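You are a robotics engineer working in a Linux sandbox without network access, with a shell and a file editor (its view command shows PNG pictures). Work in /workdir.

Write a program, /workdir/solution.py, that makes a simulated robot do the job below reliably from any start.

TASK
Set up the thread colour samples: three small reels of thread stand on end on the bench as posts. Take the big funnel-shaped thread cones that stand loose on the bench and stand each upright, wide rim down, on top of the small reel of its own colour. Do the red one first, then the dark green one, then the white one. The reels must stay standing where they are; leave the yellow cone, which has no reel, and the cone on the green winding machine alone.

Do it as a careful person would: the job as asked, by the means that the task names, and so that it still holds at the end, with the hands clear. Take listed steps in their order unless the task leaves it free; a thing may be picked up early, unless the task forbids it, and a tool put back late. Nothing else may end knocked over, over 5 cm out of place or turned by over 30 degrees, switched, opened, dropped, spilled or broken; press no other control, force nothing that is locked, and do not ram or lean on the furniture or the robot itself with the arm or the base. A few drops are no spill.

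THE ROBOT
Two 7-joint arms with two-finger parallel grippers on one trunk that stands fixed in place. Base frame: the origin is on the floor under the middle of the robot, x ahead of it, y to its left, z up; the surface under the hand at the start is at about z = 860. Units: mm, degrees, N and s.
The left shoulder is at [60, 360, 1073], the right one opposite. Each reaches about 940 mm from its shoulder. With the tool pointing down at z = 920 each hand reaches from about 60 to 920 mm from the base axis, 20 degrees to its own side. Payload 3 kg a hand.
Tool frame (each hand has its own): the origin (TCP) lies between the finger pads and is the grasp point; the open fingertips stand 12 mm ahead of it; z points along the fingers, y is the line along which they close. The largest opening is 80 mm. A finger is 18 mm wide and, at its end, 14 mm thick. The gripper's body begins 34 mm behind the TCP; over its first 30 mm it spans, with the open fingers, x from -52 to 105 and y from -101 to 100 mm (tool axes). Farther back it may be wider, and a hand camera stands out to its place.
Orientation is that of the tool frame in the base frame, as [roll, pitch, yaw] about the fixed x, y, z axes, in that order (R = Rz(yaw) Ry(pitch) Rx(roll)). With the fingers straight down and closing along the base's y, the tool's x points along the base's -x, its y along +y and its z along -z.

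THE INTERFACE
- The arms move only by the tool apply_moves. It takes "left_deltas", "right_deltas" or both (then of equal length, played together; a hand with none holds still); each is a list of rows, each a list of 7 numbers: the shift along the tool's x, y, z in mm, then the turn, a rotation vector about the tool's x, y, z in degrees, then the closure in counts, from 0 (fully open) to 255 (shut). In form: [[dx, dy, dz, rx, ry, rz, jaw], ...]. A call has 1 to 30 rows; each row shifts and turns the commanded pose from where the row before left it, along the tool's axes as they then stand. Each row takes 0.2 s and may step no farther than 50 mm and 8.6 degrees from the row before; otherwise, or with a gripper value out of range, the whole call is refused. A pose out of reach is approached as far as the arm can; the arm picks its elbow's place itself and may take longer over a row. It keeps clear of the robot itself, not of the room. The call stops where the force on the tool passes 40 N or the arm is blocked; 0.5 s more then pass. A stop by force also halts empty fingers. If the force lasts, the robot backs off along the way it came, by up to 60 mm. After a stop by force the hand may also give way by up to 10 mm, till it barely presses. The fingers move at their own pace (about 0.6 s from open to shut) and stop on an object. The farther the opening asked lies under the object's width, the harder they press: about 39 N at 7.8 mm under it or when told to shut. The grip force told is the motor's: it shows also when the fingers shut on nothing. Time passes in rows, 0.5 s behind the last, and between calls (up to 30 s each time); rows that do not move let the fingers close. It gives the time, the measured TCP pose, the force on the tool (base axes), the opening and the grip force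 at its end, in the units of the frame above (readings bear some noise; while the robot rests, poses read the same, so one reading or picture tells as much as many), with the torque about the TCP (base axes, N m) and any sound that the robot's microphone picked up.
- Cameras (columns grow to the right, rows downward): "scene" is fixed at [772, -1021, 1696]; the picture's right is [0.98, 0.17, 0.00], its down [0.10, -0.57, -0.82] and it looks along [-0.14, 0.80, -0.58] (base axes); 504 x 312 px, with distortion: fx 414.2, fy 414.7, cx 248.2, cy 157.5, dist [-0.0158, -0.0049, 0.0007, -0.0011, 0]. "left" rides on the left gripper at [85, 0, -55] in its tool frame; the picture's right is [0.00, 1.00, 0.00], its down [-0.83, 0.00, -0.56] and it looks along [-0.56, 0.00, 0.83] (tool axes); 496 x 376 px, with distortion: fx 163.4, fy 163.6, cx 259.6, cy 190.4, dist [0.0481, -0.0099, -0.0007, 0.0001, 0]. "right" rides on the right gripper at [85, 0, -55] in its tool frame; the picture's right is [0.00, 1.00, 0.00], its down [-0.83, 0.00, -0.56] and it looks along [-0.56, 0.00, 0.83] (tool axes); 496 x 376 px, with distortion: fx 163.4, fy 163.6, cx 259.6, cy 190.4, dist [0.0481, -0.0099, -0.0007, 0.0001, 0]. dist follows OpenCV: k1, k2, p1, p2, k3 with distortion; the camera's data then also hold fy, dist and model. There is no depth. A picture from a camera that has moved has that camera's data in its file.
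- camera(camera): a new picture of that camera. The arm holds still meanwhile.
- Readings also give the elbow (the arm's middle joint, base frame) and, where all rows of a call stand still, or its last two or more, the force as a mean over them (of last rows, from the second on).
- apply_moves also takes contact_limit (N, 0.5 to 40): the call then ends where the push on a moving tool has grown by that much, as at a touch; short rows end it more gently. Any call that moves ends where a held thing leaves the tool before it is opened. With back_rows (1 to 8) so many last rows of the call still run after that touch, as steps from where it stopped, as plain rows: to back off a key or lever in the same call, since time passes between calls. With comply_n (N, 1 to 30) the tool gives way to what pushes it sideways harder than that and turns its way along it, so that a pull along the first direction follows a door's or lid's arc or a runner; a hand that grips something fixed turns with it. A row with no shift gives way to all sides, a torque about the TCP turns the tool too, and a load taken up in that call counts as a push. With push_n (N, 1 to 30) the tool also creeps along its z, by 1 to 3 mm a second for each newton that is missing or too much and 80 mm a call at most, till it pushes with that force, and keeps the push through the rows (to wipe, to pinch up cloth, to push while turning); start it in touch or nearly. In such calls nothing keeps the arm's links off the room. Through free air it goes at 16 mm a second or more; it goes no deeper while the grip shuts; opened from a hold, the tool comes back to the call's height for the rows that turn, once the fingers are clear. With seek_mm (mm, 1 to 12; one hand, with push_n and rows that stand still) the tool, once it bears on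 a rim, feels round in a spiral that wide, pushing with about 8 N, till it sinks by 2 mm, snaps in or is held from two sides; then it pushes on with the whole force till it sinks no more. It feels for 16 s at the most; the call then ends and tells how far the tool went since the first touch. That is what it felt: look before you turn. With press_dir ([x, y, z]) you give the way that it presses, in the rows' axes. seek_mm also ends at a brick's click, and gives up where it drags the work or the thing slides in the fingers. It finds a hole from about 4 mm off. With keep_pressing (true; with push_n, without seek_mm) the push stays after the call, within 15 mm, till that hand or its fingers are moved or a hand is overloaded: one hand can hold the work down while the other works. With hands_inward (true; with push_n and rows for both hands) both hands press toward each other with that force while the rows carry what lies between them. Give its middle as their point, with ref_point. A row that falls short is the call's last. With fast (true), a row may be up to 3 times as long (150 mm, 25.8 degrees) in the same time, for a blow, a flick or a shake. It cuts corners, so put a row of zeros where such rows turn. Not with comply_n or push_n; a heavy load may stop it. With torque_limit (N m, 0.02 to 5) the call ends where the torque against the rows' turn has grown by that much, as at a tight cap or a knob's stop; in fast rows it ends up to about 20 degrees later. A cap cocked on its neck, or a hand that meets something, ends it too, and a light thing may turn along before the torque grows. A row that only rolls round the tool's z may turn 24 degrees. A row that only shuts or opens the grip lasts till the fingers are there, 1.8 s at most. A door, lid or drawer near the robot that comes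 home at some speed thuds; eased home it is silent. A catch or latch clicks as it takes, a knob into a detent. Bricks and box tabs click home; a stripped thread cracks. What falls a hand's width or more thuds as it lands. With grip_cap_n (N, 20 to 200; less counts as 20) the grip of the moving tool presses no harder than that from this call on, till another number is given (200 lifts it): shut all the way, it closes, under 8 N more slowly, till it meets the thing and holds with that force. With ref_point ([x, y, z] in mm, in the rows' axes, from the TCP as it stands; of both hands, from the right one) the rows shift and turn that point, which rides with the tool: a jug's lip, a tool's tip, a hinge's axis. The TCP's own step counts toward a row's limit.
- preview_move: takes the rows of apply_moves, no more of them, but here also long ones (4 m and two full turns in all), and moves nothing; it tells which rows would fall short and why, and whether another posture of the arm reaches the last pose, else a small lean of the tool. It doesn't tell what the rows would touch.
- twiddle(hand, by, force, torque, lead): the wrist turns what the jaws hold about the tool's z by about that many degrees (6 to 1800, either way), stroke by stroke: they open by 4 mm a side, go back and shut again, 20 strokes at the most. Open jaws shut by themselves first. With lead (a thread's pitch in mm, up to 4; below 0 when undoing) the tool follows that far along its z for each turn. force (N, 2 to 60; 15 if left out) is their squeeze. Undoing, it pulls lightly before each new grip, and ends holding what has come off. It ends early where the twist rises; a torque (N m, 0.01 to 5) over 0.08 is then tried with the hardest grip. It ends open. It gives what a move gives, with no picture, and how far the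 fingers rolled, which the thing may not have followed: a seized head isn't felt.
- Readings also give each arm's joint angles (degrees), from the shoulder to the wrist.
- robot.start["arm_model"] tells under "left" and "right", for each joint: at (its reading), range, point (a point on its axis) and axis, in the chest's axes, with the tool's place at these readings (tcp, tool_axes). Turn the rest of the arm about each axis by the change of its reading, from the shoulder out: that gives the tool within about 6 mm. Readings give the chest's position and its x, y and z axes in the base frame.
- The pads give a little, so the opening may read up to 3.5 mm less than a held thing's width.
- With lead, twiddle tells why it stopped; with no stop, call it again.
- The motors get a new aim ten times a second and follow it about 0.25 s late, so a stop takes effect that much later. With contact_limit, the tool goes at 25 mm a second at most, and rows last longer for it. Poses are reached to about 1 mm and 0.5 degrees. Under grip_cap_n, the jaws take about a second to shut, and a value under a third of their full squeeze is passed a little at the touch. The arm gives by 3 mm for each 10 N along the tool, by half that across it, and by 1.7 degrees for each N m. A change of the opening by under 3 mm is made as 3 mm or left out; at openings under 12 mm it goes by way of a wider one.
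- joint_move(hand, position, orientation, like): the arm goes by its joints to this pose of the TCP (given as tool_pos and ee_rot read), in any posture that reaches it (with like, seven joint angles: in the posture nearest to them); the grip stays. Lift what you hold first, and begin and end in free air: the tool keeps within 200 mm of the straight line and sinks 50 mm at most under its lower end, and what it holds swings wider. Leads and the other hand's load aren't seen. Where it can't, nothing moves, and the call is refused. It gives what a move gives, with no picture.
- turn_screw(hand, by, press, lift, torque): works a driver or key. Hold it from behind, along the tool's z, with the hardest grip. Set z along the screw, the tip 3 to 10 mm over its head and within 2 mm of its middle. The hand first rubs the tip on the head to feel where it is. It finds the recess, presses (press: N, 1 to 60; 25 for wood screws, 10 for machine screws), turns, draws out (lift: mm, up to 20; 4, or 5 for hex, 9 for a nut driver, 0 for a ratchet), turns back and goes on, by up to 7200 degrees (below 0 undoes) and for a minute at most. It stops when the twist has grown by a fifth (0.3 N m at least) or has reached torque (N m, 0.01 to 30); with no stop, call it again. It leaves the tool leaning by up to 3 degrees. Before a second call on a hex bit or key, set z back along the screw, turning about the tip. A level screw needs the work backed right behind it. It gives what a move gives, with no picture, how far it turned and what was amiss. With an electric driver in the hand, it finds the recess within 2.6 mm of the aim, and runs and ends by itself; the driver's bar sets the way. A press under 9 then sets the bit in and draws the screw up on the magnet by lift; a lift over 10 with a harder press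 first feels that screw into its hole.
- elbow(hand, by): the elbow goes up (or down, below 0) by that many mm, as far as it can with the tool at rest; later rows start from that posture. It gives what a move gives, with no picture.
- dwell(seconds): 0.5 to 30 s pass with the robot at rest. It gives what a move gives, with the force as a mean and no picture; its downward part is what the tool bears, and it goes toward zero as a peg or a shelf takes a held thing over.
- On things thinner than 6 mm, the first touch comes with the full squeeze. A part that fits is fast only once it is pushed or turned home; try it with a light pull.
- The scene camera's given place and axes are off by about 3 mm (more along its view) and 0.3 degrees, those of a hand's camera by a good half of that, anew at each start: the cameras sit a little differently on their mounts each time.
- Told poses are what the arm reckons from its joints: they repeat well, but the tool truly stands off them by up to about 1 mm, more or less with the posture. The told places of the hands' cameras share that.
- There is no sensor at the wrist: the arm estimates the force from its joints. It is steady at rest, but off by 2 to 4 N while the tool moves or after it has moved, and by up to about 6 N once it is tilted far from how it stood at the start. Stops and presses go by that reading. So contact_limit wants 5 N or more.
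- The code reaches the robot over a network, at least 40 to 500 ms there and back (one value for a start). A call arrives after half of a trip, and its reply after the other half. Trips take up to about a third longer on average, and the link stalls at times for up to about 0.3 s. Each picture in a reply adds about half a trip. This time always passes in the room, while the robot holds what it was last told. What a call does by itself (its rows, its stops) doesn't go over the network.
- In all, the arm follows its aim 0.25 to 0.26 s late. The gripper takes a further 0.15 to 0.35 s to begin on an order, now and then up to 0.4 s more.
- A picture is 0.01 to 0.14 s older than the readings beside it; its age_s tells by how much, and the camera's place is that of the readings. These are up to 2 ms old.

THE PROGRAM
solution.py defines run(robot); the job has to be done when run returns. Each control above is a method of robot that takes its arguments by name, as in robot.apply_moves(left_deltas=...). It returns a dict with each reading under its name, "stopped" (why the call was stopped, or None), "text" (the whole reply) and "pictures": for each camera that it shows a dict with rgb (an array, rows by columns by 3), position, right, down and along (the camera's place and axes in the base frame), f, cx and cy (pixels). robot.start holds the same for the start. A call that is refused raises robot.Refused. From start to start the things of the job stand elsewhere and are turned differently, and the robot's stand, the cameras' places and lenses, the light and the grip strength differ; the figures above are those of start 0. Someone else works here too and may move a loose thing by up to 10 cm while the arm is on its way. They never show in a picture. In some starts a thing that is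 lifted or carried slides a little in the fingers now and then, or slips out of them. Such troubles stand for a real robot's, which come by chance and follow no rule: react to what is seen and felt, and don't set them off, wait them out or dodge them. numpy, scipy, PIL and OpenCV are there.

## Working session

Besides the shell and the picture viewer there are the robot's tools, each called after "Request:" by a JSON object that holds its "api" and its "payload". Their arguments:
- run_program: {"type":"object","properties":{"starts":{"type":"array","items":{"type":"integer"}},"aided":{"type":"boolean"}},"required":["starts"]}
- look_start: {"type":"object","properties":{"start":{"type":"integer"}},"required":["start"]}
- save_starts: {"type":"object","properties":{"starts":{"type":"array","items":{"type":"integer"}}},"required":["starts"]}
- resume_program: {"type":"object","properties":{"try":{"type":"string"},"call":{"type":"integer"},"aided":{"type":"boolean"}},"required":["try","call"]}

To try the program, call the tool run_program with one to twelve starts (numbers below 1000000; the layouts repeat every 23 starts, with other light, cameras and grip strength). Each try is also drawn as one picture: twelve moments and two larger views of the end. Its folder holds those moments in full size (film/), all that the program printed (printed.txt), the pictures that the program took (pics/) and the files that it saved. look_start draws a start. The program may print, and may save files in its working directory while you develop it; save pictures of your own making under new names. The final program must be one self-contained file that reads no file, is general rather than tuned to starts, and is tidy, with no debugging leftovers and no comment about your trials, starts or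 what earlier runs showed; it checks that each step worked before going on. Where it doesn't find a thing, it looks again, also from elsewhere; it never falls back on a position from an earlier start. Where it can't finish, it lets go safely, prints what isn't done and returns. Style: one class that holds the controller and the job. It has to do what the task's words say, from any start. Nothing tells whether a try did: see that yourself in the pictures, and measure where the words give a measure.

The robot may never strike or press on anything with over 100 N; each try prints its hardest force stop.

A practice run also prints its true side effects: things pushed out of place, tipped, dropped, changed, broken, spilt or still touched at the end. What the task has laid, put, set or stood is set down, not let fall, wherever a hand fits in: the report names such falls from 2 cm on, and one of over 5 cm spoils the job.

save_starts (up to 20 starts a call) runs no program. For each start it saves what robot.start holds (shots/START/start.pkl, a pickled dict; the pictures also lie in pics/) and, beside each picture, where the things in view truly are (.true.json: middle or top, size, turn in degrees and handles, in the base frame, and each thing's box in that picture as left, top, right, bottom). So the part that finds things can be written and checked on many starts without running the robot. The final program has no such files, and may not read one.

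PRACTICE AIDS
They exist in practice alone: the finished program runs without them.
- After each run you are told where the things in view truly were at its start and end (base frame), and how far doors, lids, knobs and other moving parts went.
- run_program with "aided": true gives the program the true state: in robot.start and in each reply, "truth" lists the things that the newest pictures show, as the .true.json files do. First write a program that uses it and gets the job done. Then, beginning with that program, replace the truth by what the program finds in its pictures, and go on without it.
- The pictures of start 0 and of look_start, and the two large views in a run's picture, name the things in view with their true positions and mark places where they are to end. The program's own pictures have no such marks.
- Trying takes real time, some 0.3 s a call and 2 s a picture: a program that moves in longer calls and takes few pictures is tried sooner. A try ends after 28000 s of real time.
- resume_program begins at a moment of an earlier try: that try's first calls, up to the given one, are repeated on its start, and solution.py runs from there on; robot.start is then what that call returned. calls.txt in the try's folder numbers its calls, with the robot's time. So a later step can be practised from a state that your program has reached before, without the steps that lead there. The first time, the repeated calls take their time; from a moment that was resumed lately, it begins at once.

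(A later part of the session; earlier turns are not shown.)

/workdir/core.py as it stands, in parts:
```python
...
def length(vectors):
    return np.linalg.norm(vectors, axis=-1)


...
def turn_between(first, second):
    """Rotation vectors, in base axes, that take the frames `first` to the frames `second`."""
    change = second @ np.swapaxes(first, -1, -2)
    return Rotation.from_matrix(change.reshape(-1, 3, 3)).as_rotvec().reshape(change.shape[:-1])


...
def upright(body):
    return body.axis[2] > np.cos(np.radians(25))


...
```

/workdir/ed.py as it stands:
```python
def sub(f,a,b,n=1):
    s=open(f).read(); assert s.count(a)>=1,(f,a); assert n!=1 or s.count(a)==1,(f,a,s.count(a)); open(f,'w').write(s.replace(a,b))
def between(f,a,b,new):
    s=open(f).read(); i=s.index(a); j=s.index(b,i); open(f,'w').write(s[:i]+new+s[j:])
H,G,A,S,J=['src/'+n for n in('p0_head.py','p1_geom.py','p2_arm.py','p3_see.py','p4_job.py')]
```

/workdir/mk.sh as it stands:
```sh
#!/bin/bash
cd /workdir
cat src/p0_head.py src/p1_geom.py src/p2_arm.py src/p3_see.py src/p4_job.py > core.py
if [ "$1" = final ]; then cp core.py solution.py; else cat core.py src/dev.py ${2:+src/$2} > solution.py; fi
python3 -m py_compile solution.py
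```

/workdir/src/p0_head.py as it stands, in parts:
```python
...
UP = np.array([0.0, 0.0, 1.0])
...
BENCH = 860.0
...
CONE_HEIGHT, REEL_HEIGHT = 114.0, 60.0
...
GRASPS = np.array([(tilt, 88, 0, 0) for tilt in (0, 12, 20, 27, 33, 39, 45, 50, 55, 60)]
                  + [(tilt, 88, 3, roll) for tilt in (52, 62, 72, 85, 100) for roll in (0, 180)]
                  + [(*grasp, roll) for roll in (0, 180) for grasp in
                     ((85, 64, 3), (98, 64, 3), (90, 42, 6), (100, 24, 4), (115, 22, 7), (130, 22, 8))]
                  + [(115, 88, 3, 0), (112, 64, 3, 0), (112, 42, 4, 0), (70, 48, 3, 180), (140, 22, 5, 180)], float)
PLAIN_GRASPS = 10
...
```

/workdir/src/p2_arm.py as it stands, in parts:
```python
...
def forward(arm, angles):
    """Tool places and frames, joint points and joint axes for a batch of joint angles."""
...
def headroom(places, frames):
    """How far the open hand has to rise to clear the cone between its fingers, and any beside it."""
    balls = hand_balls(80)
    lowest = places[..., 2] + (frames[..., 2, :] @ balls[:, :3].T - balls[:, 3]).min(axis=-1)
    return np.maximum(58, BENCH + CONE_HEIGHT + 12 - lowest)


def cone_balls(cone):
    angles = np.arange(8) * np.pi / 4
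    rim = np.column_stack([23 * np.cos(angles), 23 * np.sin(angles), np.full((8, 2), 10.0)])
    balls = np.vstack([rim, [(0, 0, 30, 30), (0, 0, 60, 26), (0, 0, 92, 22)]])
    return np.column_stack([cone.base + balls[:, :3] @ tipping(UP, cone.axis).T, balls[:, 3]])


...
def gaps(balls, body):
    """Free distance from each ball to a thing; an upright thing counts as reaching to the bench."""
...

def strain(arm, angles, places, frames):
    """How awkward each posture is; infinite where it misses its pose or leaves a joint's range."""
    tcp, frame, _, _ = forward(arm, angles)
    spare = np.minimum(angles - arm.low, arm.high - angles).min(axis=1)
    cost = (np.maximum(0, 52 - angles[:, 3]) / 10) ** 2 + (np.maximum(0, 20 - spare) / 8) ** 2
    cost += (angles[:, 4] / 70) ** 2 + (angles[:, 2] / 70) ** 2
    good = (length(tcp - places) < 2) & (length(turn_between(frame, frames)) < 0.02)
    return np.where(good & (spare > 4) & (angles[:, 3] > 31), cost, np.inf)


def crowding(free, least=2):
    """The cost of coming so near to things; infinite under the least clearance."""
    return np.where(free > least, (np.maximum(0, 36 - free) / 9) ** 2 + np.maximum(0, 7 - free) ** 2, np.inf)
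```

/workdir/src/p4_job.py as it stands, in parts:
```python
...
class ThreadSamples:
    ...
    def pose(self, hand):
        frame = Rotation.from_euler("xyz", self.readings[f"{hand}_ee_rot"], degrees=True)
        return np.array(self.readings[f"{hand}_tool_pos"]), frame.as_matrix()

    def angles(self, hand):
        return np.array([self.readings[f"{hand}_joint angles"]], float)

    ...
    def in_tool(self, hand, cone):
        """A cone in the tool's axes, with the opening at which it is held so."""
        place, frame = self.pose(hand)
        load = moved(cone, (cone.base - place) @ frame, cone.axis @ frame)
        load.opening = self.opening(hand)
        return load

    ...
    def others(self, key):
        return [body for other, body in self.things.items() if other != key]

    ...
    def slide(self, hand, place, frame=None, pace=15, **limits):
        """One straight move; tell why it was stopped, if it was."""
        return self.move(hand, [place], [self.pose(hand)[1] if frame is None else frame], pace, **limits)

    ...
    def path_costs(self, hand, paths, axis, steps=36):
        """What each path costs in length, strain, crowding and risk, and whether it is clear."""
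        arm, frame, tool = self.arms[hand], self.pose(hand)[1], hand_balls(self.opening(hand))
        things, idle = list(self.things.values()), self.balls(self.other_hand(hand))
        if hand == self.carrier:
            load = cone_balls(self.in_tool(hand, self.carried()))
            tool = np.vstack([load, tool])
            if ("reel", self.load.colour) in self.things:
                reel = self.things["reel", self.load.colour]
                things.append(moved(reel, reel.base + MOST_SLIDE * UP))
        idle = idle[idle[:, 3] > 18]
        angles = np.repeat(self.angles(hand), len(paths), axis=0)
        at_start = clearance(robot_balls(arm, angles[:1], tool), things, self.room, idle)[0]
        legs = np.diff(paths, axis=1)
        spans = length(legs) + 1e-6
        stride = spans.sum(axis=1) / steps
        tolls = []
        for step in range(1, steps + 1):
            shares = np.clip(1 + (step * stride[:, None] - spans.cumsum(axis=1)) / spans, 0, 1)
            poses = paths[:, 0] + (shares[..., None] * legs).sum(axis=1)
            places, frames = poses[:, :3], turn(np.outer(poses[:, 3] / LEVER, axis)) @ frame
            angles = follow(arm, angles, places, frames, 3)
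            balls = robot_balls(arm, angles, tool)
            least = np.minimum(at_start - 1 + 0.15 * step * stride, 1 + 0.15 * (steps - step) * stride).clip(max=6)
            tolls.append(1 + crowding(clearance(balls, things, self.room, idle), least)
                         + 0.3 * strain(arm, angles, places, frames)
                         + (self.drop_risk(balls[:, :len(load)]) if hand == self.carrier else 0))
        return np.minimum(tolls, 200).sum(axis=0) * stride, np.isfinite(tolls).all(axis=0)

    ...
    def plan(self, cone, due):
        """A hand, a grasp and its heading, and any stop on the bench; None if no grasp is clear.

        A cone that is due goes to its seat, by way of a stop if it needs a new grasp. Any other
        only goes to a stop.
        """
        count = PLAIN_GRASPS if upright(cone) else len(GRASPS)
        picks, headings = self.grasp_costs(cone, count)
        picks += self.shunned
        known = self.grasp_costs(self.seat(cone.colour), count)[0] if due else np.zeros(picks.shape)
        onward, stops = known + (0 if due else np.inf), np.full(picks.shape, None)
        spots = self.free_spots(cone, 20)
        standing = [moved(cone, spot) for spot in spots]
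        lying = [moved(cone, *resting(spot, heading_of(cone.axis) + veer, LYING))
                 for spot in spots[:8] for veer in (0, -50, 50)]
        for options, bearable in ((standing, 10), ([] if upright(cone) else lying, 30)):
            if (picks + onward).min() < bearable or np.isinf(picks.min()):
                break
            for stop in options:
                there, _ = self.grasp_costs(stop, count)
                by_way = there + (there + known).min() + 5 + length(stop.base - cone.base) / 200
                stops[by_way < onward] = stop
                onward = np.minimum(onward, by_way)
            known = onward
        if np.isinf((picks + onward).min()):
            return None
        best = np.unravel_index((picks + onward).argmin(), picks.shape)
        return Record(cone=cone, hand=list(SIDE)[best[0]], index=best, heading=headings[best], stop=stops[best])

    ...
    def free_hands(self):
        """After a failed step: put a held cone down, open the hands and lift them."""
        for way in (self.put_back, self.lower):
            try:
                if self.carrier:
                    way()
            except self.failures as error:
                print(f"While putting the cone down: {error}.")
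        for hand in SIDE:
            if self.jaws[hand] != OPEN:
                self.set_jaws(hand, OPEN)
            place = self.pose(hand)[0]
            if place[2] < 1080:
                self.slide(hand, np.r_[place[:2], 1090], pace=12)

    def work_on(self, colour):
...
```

```bash
cd /workdir && export OMP_NUM_THREADS=1 OPENBLAS_NUM_THREADS=1 && python3 - <<'E'
from ed import *
sub(J,'''        count = PLAIN_GRASPS if upright(cone) else len(GRASPS)
        picks, headings''','''        if any(body.base[2] > BENCH + 45 and gaps(cone_balls(cone), body).min() < 0
               for body in self.others(("cone", cone.colour)) if not upright(cone)):
            return None
        count = PLAIN_GRASPS if upright(cone) else len(GRASPS)
        picks, headings''')
sub(J,'''            place = self.pose(hand)[0]
            if place[2] < 1080:
                self.slide(hand, np.r_[place[:2], 1090], pace=12)
''','''            place, frame = self.pose(hand)
            if place[2] < BENCH + REEL_HEIGHT + CONE_HEIGHT:
                self.slide(hand, place + headroom(place, frame) * UP, pace=12)
''')
sub(J,'''        legs = np.diff(paths, axis=1)
''','''        grace = 100 * np.isinf(strain(arm, angles[:1], paths[:1, 0, :3], frame[None]))
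        legs = np.diff(paths, axis=1)
''')
sub(J,'''                         + 0.3 * strain(arm, angles, places, frames)
''','''                         + 0.3 * strain(arm, angles, places, frames).clip(max=np.where(step * stride < grace, 100, np.inf))
''')
E
./mk.sh && (python3 mc.py 7 -v > v/s7.txt; tail -50 v/s7.txt | cut -c1-200) & (cd /workdir; sleep 2; python3 mc.py 10 | cut -c1-400); wait
```

```text
   107.9 r rows 1 [697.6 -50.6 887.2] [ 166.6  -27.3 -175.4] q[24, 59, -7, 53, 25, 92, 13] w80
   110.8 r rows 11 [ 697.6  -50.6 1009.3] [ 166.6  -27.3 -175.4] q[22, 57, -6, 39, 25, 107, 19] w80
   112.8 r rows 5 [ 688.1  -58.2 1063.5] [ 166.5  -27.  -175.9] q[18, 67, 6, 13, 18, 121, 27] w80
PLAN wL:r70/48/180 5.99999999970747 None 0.22244620323181152
   120.4 r rows 29 [ 682.5  -50.3 1004.5] [-173.3   27.7    2.3] q[19, 74, 19, 7, 0, 122, -152] w80
   122.4 r rows 5 [662.9 -43.  889.1] [-176.1   34.2    3.1] q[21, 85, 18, 6, -1, 120, -154] w80
   124.1 r rows 5 [653.4 -42.1 830.7] [-176.8   36.2    3.4] q[22, 89, 18, 6, -1, 118, -155] w80
   126.2 r rows 5 [653.4 -42.1 830.7] [-176.8   36.2    3.4] q[22, 89, 18, 6, -1, 118, -155] w80
   128.1 r rows 1 [653.4 -42.1 830.7] [-176.8   36.2    3.4] q[22, 89, 18, 6, -1, 118, -155] w0
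The white cone: the fingers did not close on the cone as expected.
   130.0 r rows 1 [653.4 -42.1 830.7] [-176.8   36.2    3.4] q[22, 89, 18, 6, -1, 118, -155] w80
   133.7 r rows 15 [ 651.6  -42.9 1008.9] [-176.6   36.     3.4] q[17, 64, 20, 28, 1, 121, -151] w80
PLAN wL:r85/88/0 -2.9252939569622103e-10 None 0.21938014030456543
   141.4 r rows 30 [713.5 -49.5 965.1] [-177.8  -17.3  180. ] q[23, 77, 6, 6, -1, 113, 25] w80
The white cone: the right hand did not arrive: out of reach.
   143.1 r rows 5 [ 713.4  -49.6 1023.1] [-177.8  -17.3  180. ] q[22, 63, 7, 24, 0, 109, 26] w80
PLAN wL:r85/88/180 -2.9252939569622103e-10 None 0.21430444717407227
   150.8 r rows 30 [713.5 -49.7 964.8] [177.8  17.4  -0.1] q[23, 77, 6, 6, 0, 113, -155] w80
The white cone: the right hand did not arrive: out of reach.
   152.5 r rows 5 [ 713.4  -49.8 1022.7] [177.8  17.4  -0.1] q[22, 63, 6, 24, 0, 110, -154] w80
PLAN wL:r85/64/180 -2.9252939569622103e-10 None 3.7215237617492676
   155.9 r rows 8 [669.6 -50.3 886. ] [171.9  28.4  -1.1] q[25, 84, 6, 6, 0, 119, -154] w80
The white cone: the right hand did not arrive: out of reach.
   158.6 r rows 10 [ 666.4  -51.9 1004.6] [172.   28.2  -1.1] q[24, 66, 6, 22, 0, 121, -153] w80
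PLAN wL:r70/48/180 5.99999999970747 None 3.7379164695739746
   162.5 r rows 11 [ 682.5  -50.3 1004.5] [-173.3   27.7    2.3] q[20, 74, 12, 7, 6, 122, -153] w80
   164.6 r rows 5 [664.9 -47.5 887.8] [-176.1   34.4    2.3] q[21, 85, 12, 6, 6, 120, -154] w80
   166.3 r rows 5 [655.9 -48.1 829. ] [-176.9   36.4    2.2] q[21, 89, 11, 6, 6, 117, -155] w80
   168.3 r rows 5 [655.9 -48.1 829. ] [-176.9   36.4    2.2] q[21, 89, 11, 6, 6, 117, -155] w80
   170.2 r rows 1 [655.9 -48.1 829. ] [-176.9   36.4    2.2] q[21, 89, 11, 6, 6, 117, -155] w0
The white cone: the fingers did not close on the cone as expected.
   172.1 r rows 1 [655.9 -48.1 829. ] [-176.9   36.4    2.2] q[21, 89, 11, 6, 6, 117, -155] w80
   176.0 r rows 16 [ 654.2  -48.8 1009.4] [-176.8   36.2    2.2] q[18, 64, 14, 27, 6, 122, -151] w80
PLAN wL:r85/88/0 -2.9252939569622103e-10 None 3.739271879196167
   183.8 r rows 30 [ 702.1  -59.1 1021.3] [ 180.   -12.8 -180. ] q[32, 43, -14, 62, 14, 89, 19] w80
   184.7 r rows 1 [721.4 -50.  999.9] [ 180.   -12.8 -180. ] q[31, 50, -14, 52, 15, 91, 19] w80
   186.7 r rows 5 [721.4 -50.  928. ] [180.  -12.8 180. ] q[31, 52, -13, 59, 15, 82, 18] w80
   189.2 r rows 9 [721.4 -50.  883. ] [180.  -12.8 180. ] q[32, 55, -13, 61, 16, 77, 18] w80
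   191.5 r rows 1 [721.4 -50.  883. ] [180.  -12.8 180. ] q[32, 55, -13, 61, 16, 77, 18] w44
   192.8 r rows 3 [721.4 -50.  913. ] [180.  -12.8 180. ] q[32, 53, -13, 60, 16, 80, 18] w44
   197.4 r rows 16 [744.7 -79.2 963.3] [-180.   70. -132.] q[-38, 79, 82, 110, 33, -23, -109] w44
   198.7 r rows 3 [ 744.7  -79.2 1032.3] [-180.   70. -132.] q[-39, 67, 84, 110, 42, -20, -106] w44
   200.2 r rows 4 [ 812.  -117.2 1032.3] [-180.   70. -132.] q[-35, 60, 73, 98, 44, -5, -104] w44
   202.2 r rows 3 [ 812.  -117.2 1018.3] [-180.   70. -132.] q[-35, 63, 73, 98, 43, -6, -105] w44
   207.6 r rows 1 [ 812.  -117.2 1007.9] [-180.   70. -132.] q[-35, 65, 74, 98, 43, -7, -106] w80
   209.5 r rows 6 [ 812.  -117.2 1074.2] [-180.   70. -132.] q[-34, 53, 71, 97, 46, -2, -99] w80
   212.6 r rows 10 [ 600. -165. 1170.] [ 180.   10. -165.] q[9, -4, 11, 111, 0, 63, 5] w80
   214.7 l rows 7 [ 600.  165. 1170.] [-180.   10.  165.] q[8, -4, 12, 111, 0, 63, 5] w80
All three cones stand on their reels.
s7 [718. -41.] h 109 sw 15 gap 36 7 OK clock 216 cpu 26 jm0 high 4.2 free -73('bench', 147) r:r20 g:r39 w:r20 wL:r85/64/0 wL:r70/48/180 wL:r85/88/0 wL:r85/88/180 wL:r85/64/180 wL:r70/48/180 wL:r85/88/
s10 [674. -83.] h 145 sw 25 gap 0 10 OK clock 227 cpu 28 jm0 high 5.4 free -4('load', ('reel', 'green'), 116) r:r33 g:r20 w:r20 g:l20>v wL:r100/24/0>vL g:l20 wL:l52/88/0>v w:r20 ['white: slip'] []
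```

```bash
cd /workdir && export OMP_NUM_THREADS=1 OPENBLAS_NUM_THREADS=1 && python3 - <<'E'
from ed import *
sub(J,'''            place, frame = self.pose(hand)
            if place[2] < BENCH + REEL_HEIGHT + CONE_HEIGHT:
                self.slide(hand, place + headroom(place, frame) * UP, pace=12)
''','''                place, frame = self.pose(hand)
                height = min(headroom(place, frame), BENCH + REEL_HEIGHT + CONE_HEIGHT + 30 - place[2])
                self.slide(hand, place + max(0, height) * UP, pace=12)
''')
sub(J,'''        grace = 100 * np.isinf(strain(arm, angles[:1], paths[:1, 0, :3], frame[None]))
''','''        first_leeway = leeway(arm, angles[:1])[0]
''')
sub(J,'''strain(arm, angles, places, frames).clip(max=np.where(step * stride < grace, 100, np.inf))''','''strain(arm, angles, places, frames, (first_leeway - 1 + 0.1 * step * stride).clip(max=0))''')
between(A,'def strain(','def crowding','''def spare_travel(arm, angles):
    return np.minimum(angles - arm.low, arm.high - angles).min(axis=1)


def leeway(arm, angles):
    """Degrees by which each posture keeps off the joints' ends and off a stretched elbow."""
    return np.minimum(spare_travel(arm, angles) - 4, angles[:, 3] - 31)


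def strain(arm, angles, places, frames, least=0):
    """How awkward each posture is; infinite where it misses its pose or the least leeway."""
    tcp, frame, _, _ = forward(arm, angles)
    cost = (np.maximum(0, 52 - angles[:, 3]) / 10) ** 2 + (np.maximum(0, 20 - spare_travel(arm, angles)) / 8) ** 2
    cost += (angles[:, 4] / 70) ** 2 + (angles[:, 2] / 70) ** 2
    reached = (length(tcp - places) < 2) & (length(turn_between(frame, frames)) < 0.02)
    return np.where(reached & (leeway(arm, angles) > least), cost, np.inf)


''')
E
./mk.sh && python3 mc.py 7 -v > v/s7.txt; tail -50 v/s7.txt | cut -c1-300
```

```text
PLAN g:r39 63.129204583712074 None 0.1137382984161377
    35.6 r rows 12 [ 656.   29. 1015.] [ 180.    39.  -116.9] q[-3, 25, 39, 112, 21, 16, -54] w80
    37.1 r rows 2 [656.  29. 993.] [ 180.    39.  -116.9] q[-3, 28, 38, 112, 21, 14, -55] w80
    39.6 r rows 9 [656.  29. 948.] [-180.    39.  -116.9] q[-2, 33, 38, 112, 20, 9, -57] w80
    41.9 r rows 1 [656.  29. 948.] [-180.    39.  -116.9] q[-2, 33, 38, 112, 20, 9, -57] w44
    43.0 r rows 2 [656.  29. 963.] [ 180.    39.  -116.9] q[-2, 31, 38, 112, 20, 10, -56] w44
    46.1 r rows 12 [876.1  16.1 963. ] [ 180.    39.  -155.6] q[29, 61, -8, 53, 11, 27, -5] w44
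    47.6 r rows 4 [ 892.5  -12.1 1032. ] [-180.    39.  -148.4] q[23, 59, -2, 47, 13, 36, -17] w44
    48.9 r rows 3 [ 912.  -76. 1032.] [-180.    39.  -155.6] q[21, 57, -5, 51, 13, 34, -13] w44
    50.9 r rows 3 [ 912.  -76. 1018.] [-180.    39.  -155.6] q[21, 57, -5, 52, 13, 32, -14] w44
    56.3 r rows 1 [ 912.   -76.  1007.6] [-180.    39.  -155.6] q[21, 58, -4, 53, 13, 31, -14] w80
    58.0 r rows 5 [ 912.   -76.  1065.6] [-180.    39.  -155.6] q[21, 56, -5, 48, 12, 38, -12] w80
PLAN w:r20 26.30103065793911 None 0.11369824409484863
    62.7 r rows 18 [ 576.  180. 1006.] [ 180.    20.  -153.7] q[56, 30, -11, 92, -3, 39, 24] w80
    63.9 r rows 1 [576. 180. 993.] [ 180.    20.  -153.7] q[56, 31, -11, 93, -3, 38, 24] w80
    66.4 r rows 9 [576. 180. 948.] [ 180.    20.  -153.7] q[56, 34, -10, 94, -3, 33, 24] w80
    68.7 r rows 1 [576. 180. 948.] [ 180.    20.  -153.7] q[56, 34, -10, 94, -3, 33, 24] w44
    69.8 r rows 2 [576. 180. 963.] [ 180.    20.  -153.7] q[56, 33, -11, 94, -3, 35, 24] w44
    75.1 r rows 23 [ 751.3 -148.2  963. ] [ 180.   20. -156.] q[26, 29, -10, 101, 14, 31, -16] w44
The white cone: the cone slipped out of the fingers.
    78.3 r rows 1 [ 751.3 -148.2 1032. ] [-180.   20. -156.] q[27, 24, -12, 99, 11, 39, -14] w80
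    79.6 r rows 3 [ 751.3 -148.2 1064. ] [-180.   20. -156.] q[27, 22, -12, 97, 10, 43, -14] w80
PLAN wL:r85/64/0 108.55986256804117 None 0.2365119457244873
    84.3 r rows 15 [715.7 -34.1 999.9] [180.  -12.8 -71.4] q[31, 39, -2, 72, -12, 72, -75] w80
    86.4 r rows 5 [715.7 -34.1 931.2] [-180.   -12.8  -71.4] q[31, 43, -2, 76, -12, 64, -74] w80
    88.9 r rows 9 [715.7 -34.1 886.2] [-180.   -12.8  -71.4] q[31, 46, -2, 77, -13, 60, -73] w80
    91.1 r rows 1 [715.7 -34.1 886.2] [-180.   -12.8  -71.4] q[31, 46, -2, 77, -13, 60, -73] w51
    92.4 r rows 3 [715.7 -34.1 916.2] [-180.   -12.8  -71.4] q[31, 44, -2, 76, -12, 63, -73] w51
The white cone: the right hand did not arrive: contact.
    98.3 r rows 16 [662.5 -83.3 901.3] [ 166.1  -23.1 -162.7] q[26, 45, -8, 74, 20, 84, -2] w51
   100.6 r rows 8 [697.6 -50.6 901.2] [ 166.6  -27.3 -175.4] q[23, 58, -7, 52, 25, 93, 14] w51
   102.2 r rows 1 [697.6 -50.6 896.2] [ 166.6  -27.3 -175.4] q[24, 58, -7, 52, 25, 93, 13] w51
   107.5 r rows 1 [697.6 -50.6 887.2] [ 166.6  -27.3 -175.4] q[24, 59, -7, 53, 25, 92, 13] w80
   110.4 r rows 11 [ 697.6  -50.6 1009.3] [ 166.6  -27.3 -175.4] q[22, 57, -6, 39, 25, 107, 19] w80
PLAN wL:r70/48/180 5.999999999707439 None 0.24854731559753418
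   117.5 r rows 25 [ 682.5  -50.3 1004.5] [-173.3   27.7    2.3] q[13, 54, 18, 46, 3, 104, -154] w80
   119.5 r rows 5 [682.5 -50.3 933.1] [-173.3   27.7    2.3] q[12, 55, 18, 55, 2, 95, -155] w80
   122.0 r rows 9 [682.5 -50.3 888.1] [-173.3   27.7    2.3] q[12, 57, 17, 57, 2, 90, -156] w80
   124.3 r rows 1 [682.5 -50.3 888.1] [-173.3   27.7    2.3] q[12, 57, 17, 57, 2, 90, -156] w56
   125.6 r rows 3 [682.5 -50.3 918.1] [-173.3   27.7    2.3] q[12, 56, 18, 56, 2, 93, -156] w56
   130.0 r rows 15 [732.9 -69.5 924. ] [-177.9  -48.5   15.4] q[41, 38, -24, 112, -24, -18, -142] w56
   131.3 r rows 3 [758.1 -69.5 993. ] [180. -55.  18.] q[42, 35, -27, 109, -24, -18, -144] w56
   132.6 r rows 3 [ 811.3 -115.9  993. ] [180. -55.  18.] q[22, 38, -11, 99, -34, -14, -144] w56
   134.6 r rows 3 [ 811.3 -115.9  979. ] [-180.  -55.   18.] q[23, 40, -13, 99, -33, -16, -144] w56
   140.0 r rows 1 [ 811.3 -115.9  968.5] [-180.  -55.   18.] q[24, 41, -14, 99, -32, -17, -144] w80
   141.7 r rows 5 [ 811.3 -115.9 1026.5] [180. -55.  18.] q[18, 34, -6, 99, -36, -10, -145] w80
   148.5 r rows 29 [ 600. -165. 1170.] [ 180.   10. -165.] q[43, -4, -22, 111, -3, 63, 7] w80
   150.6 l rows 7 [ 600.  165. 1170.] [-180.   10.  165.] q[8, -4, 12, 111, 0, 63, 5] w80
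All three cones stand on their reels.
s7 [718. -41.] h 109 sw 15 gap 36 7 OK clock 152 cpu 13 jm0 high 4.0 free 4('bench', 107) r:r20 g:r39 w:r20 wL:r85/64/0 wL:r70/48/180 ['white: slip', 'white: the right hand did not arrive: contact.'] ['BUMP']
```

```bash
cd /workdir && export OMP_NUM_THREADS=1 OPENBLAS_NUM_THREADS=1 && (python3 sim.py $(seq 0 11) > r1.txt & python3 sim.py $(seq 12 22) > r2.txt; wait); cat r1.txt r2.txt | cut -c1-170
```

```text
0 OK clock 90 cpu 7 jm0 high 3.6 free 31('arm', ('cone', 'white'), 13, 19) r:r33 g:r20 w:r20 [] []
1 OK clock 91 cpu 8 jm0 high 3.6 free 30('arm', ('cone', 'green'), 60, 0) r:l20 g:r20 w:r20 [] []
2 OK clock 120 cpu 11 jm0 high 6.4 free 19('load', ('reel', 'green'), 18) r:r45>v r:l27 g:l27 w:r27 [] []
3 OK clock 90 cpu 7 jm0 high 3.4 free 16('load', ('cone', 'red'), 55) r:l20 g:r20 w:r20 [] []
4 OK clock 93 cpu 7 jm0 high 3.6 free 28('arm', ('cone', 'red'), 49, 14) r:l20 g:r33 w:r20 [] []
5 OK clock 97 cpu 7 jm0 high 7.4 free 13('arm', ('cone', 'white'), 19, 5) r:l20 g:r20 w:r27 [] []
6 OK clock 93 cpu 7 jm0 high 5.8 free 10('load', ('cone', 'green'), 75) r:l20 g:r20 w:r39 [] []
7 OK clock 92 cpu 7 jm0 high 3.6 free 13('load', ('cone', 'red'), 42) r:r20 g:r39 w:r20 [] []
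8 OK clock 92 cpu 7 jm0 high 3.4 free 30('arm', ('cone', 'green'), 61, 3) r:l27 g:r27 w:r27 [] []
9 OK clock 119 cpu 10 jm0 high 5.2 free 11('arm', ('cone', 'green'), 108, 18) r:r20>v r:l50 g:r20 w:r39 [] []
10 OK clock 86 cpu 6 jm0 high 3.0 free 9('arm', ('cone', 'green'), 67, 22) r:r33 g:r20 w:r20 [] []
11 OK clock 88 cpu 7 jm0 high 6.2 free 12('load', ('cone', 'red'), 67) r:l20 g:r20 w:r27 [] []
12 OK clock 100 cpu 8 jm1 high 3.4 free 14('load', ('cone', 'green'), 85) r:l20 g:l20 w:r20 [] []
13 OK clock 94 cpu 8 jm0 high 3.6 free 24('arm', ('cone', 'green'), 76, 14) r:l20 g:l20 w:r12 [] []
14 OK clock 94 cpu 8 jm0 high 6.4 free 13('arm', ('cone', 'green'), 70, 15) r:l20 g:r20 w:l39 [] []
15 OK clock 102 cpu 7 jm1 high 3.4 free 24('load', ('cone', 'green'), 76) r:r20 g:l20 w:r27 [] []
16 OK clock 97 cpu 7 jm2 high 3.6 free 17('load', ('reel', 'white'), 47) r:l39 g:r20 w:r20 [] []
17 OK clock 95 cpu 7 jm1 high 3.4 free 21('arm', ('cone', 'green'), 84, 3) r:l33 g:r20 w:r39 [] []
18 OK clock 98 cpu 8 jm0 high 3.6 free 20('arm', ('cone', 'white'), 21, 22) r:l45 g:r39 w:l33 [] []
19 OK clock 89 cpu 7 jm0 high 3.4 free 32('arm', ('cone', 'green'), 59, 0) r:l20 g:r27 w:r20 [] []
20 OK clock 96 cpu 7 jm1 high 3.4 free 27('arm', ('cone', 'green'), 85, 3) r:l20 g:r27 w:r45 [] []
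21 OK clock 90 cpu 6 jm0 high 4.8 free 7('arm', ('cone', 'white'), 19, 22) r:r20 g:r20 w:r12 [] []
22 OK clock 90 cpu 7 jm0 high 3.6 free 25('arm', ('cone', 'white'), 19, 6) r:l27 g:r33 w:r20 [] []
```

Request:
{"api": "run_program", "payload": {"starts": [23,51,2], "aided": true}}

```text
start 23: the program ran to its end; ended at 95 s after 68 calls; force stops 0; side effects: none; picture: runs/011_start23/film.png
truly, at the start (base frame, mm): thread cone middle [674.0, 51.0, 917.0], turned -128.0 degrees; reel of thread middle [855.0, -7.0, 890.0], turned 132.0 degrees; thread cone middle [562.0, -148.0, 917.0], turned 1.0 degrees; reel of thread middle [842.0, -106.0, 890.0], turned 20.0 degrees; thread cone middle [541.0, 91.0, 917.0], turned 81.0 degrees; reel of thread middle [872.0, -235.0, 890.0], turned -166.0 degrees; bare screen middle [750.0, -450.0, 871.0], turned -90.0 degrees; coated screen middle [750.0, 320.0, 871.0], turned -90.0 degrees
truly, at the end (base frame, mm): thread cone middle [855.0, -7.0, 977.0], turned -122.0 degrees; reel of thread middle [855.0, -7.0, 890.0], turned 132.0 degrees; thread cone middle [840.0, -106.0, 977.0], turned 8.0 degrees; reel of thread middle [842.0, -106.0, 890.0], turned 20.0 degrees; thread cone middle [872.0, -234.0, 977.0], turned 76.0 degrees; reel of thread middle [872.0, -235.0, 890.0], turned -166.0 degrees; coated screen middle [750.0, 320.0, 871.0], turned -90.0 degrees; bare screen middle [750.0, -450.0, 871.0], turned -90.0 degrees
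truly, parts that move: exposure unit power switch slides from 0 (shut) to 16 (open) mm: -0 at the start, -0 to -0 on the way, -0 at the end
All three cones stand on their reels.
cpu 9.8 clock 94.6

start 51: the program ran to its end; ended at 129 s after 86 calls; force stops 0; side effects: none; picture: runs/011_start51/film.png
truly, at the start (base frame, mm): thread cone middle [620.0, -53.0, 917.0], turned 19.0 degrees; reel of thread middle [850.0, 144.0, 890.0], turned 34.0 degrees; thread cone middle [675.0, -177.0, 917.0], turned -129.0 degrees; reel of thread middle [729.0, 2.0, 890.0], turned -91.0 degrees; thread cone middle [625.0, 71.0, 917.0], turned 10.0 degrees; reel of thread middle [864.0, -44.0, 890.0], turned -15.0 degrees; coated screen middle [750.0, 370.0, 871.0], turned -90.0 degrees; bare screen middle [750.0, -400.0, 871.0], turned -90.0 degrees
truly, at the end (base frame, mm): thread cone middle [852.0, 144.0, 977.0], turned 17.0 degrees; reel of thread middle [850.0, 144.0, 890.0], turned 34.0 degrees; thread cone middle [726.0, 0.0, 977.0], turned -118.0 degrees; reel of thread middle [729.0, 2.0, 890.0], turned -91.0 degrees; thread cone middle [864.0, -45.0, 977.0], turned 6.0 degrees; reel of thread middle [864.0, -44.0, 890.0], turned -15.0 degrees; coated screen middle [750.0, 370.0, 871.0], turned -90.0 degrees; bare screen middle [750.0, -400.0, 871.0], turned -90.0 degrees; thread cone middle [926.0, 50.0, 917.0], turned 180.0 degrees
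truly, parts that move: exposure unit power switch slides from 0 (shut) to 16 (open) mm: -0 at the start, -0 to -0 on the way, -0 at the end
STOP 64.7 stopped in row 8 (right hand): the held thing left the tool; the commanded pose 
The green cone: the cone slipped out of the fingers.
All three cones stand on their reels.
cpu 14.2 clock 128.0

start 2: the program ran to its end; ended at 232 s after 146 calls; force stops 0; side effects: none; picture: runs/011_start2/film.png
truly, at the start (base frame, mm): thread cone middle [918.0, -27.0, 917.0], turned -168.0 degrees; reel of thread middle [896.0, 148.0, 890.0], turned -52.0 degrees; thread cone middle [687.0, -182.0, 917.0], turned -79.0 degrees; reel of thread middle [834.0, 23.0, 890.0], turned 70.0 degrees; thread cone middle [652.0, -34.0, 917.0], turned 110.0 degrees; reel of thread middle [877.0, -121.0, 890.0], turned 95.0 degrees; coated screen middle [800.0, 370.0, 871.0], turned -90.0 degrees
truly, at the end (base frame, mm): thread cone middle [897.0, 148.0, 977.0], turned -38.0 degrees; reel of thread middle [896.0, 148.0, 890.0], turned -52.0 degrees; thread cone middle [839.0, 28.0, 977.0], turned -126.0 degrees; reel of thread middle [839.0, 27.0, 890.0], turned 68.0 degrees; thread cone middle [879.0, -120.0, 977.0], turned 80.0 degrees; reel of thread middle [877.0, -121.0, 890.0], turned 95.0 degrees; coated screen middle [800.0, 370.0, 871.0], turned -90.0 degrees; bare screen middle [800.0, -400.0, 871.0], turned -90.0 degrees
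truly, parts that move: exposure unit power switch slides from 0 (shut) to 16 (open) mm: -0 at the start, -0 to -0 on the way, -0 at the end
P 3s r r [45] via [790. 170.] up
STOP 25.4 stopped in row 12 (right hand): the held thing left the tool; the commanded pose
The red cone: the cone slipped out of the fingers.
P 28s r LYING l [100  24   4   0] via [672. 141.] lying
P 70s r LYING l [62 88  3  0]
STOP 82.2 stopped in row 3 (left hand): the held thing left the tool; the commanded pose i
The red cone: the cone slipped out of the fingers.
P 86s r LYING l [52 88  3  0]
STOP 135.7 stopped in row 10 (left hand): the held thing left the tool; the commanded pose 
The green cone: the cone slipped out of the fingers.
The white cone: the cone slid too far in the fingers.
All three cones stand on their reels.
cpu 27.9 clock 230.7
```

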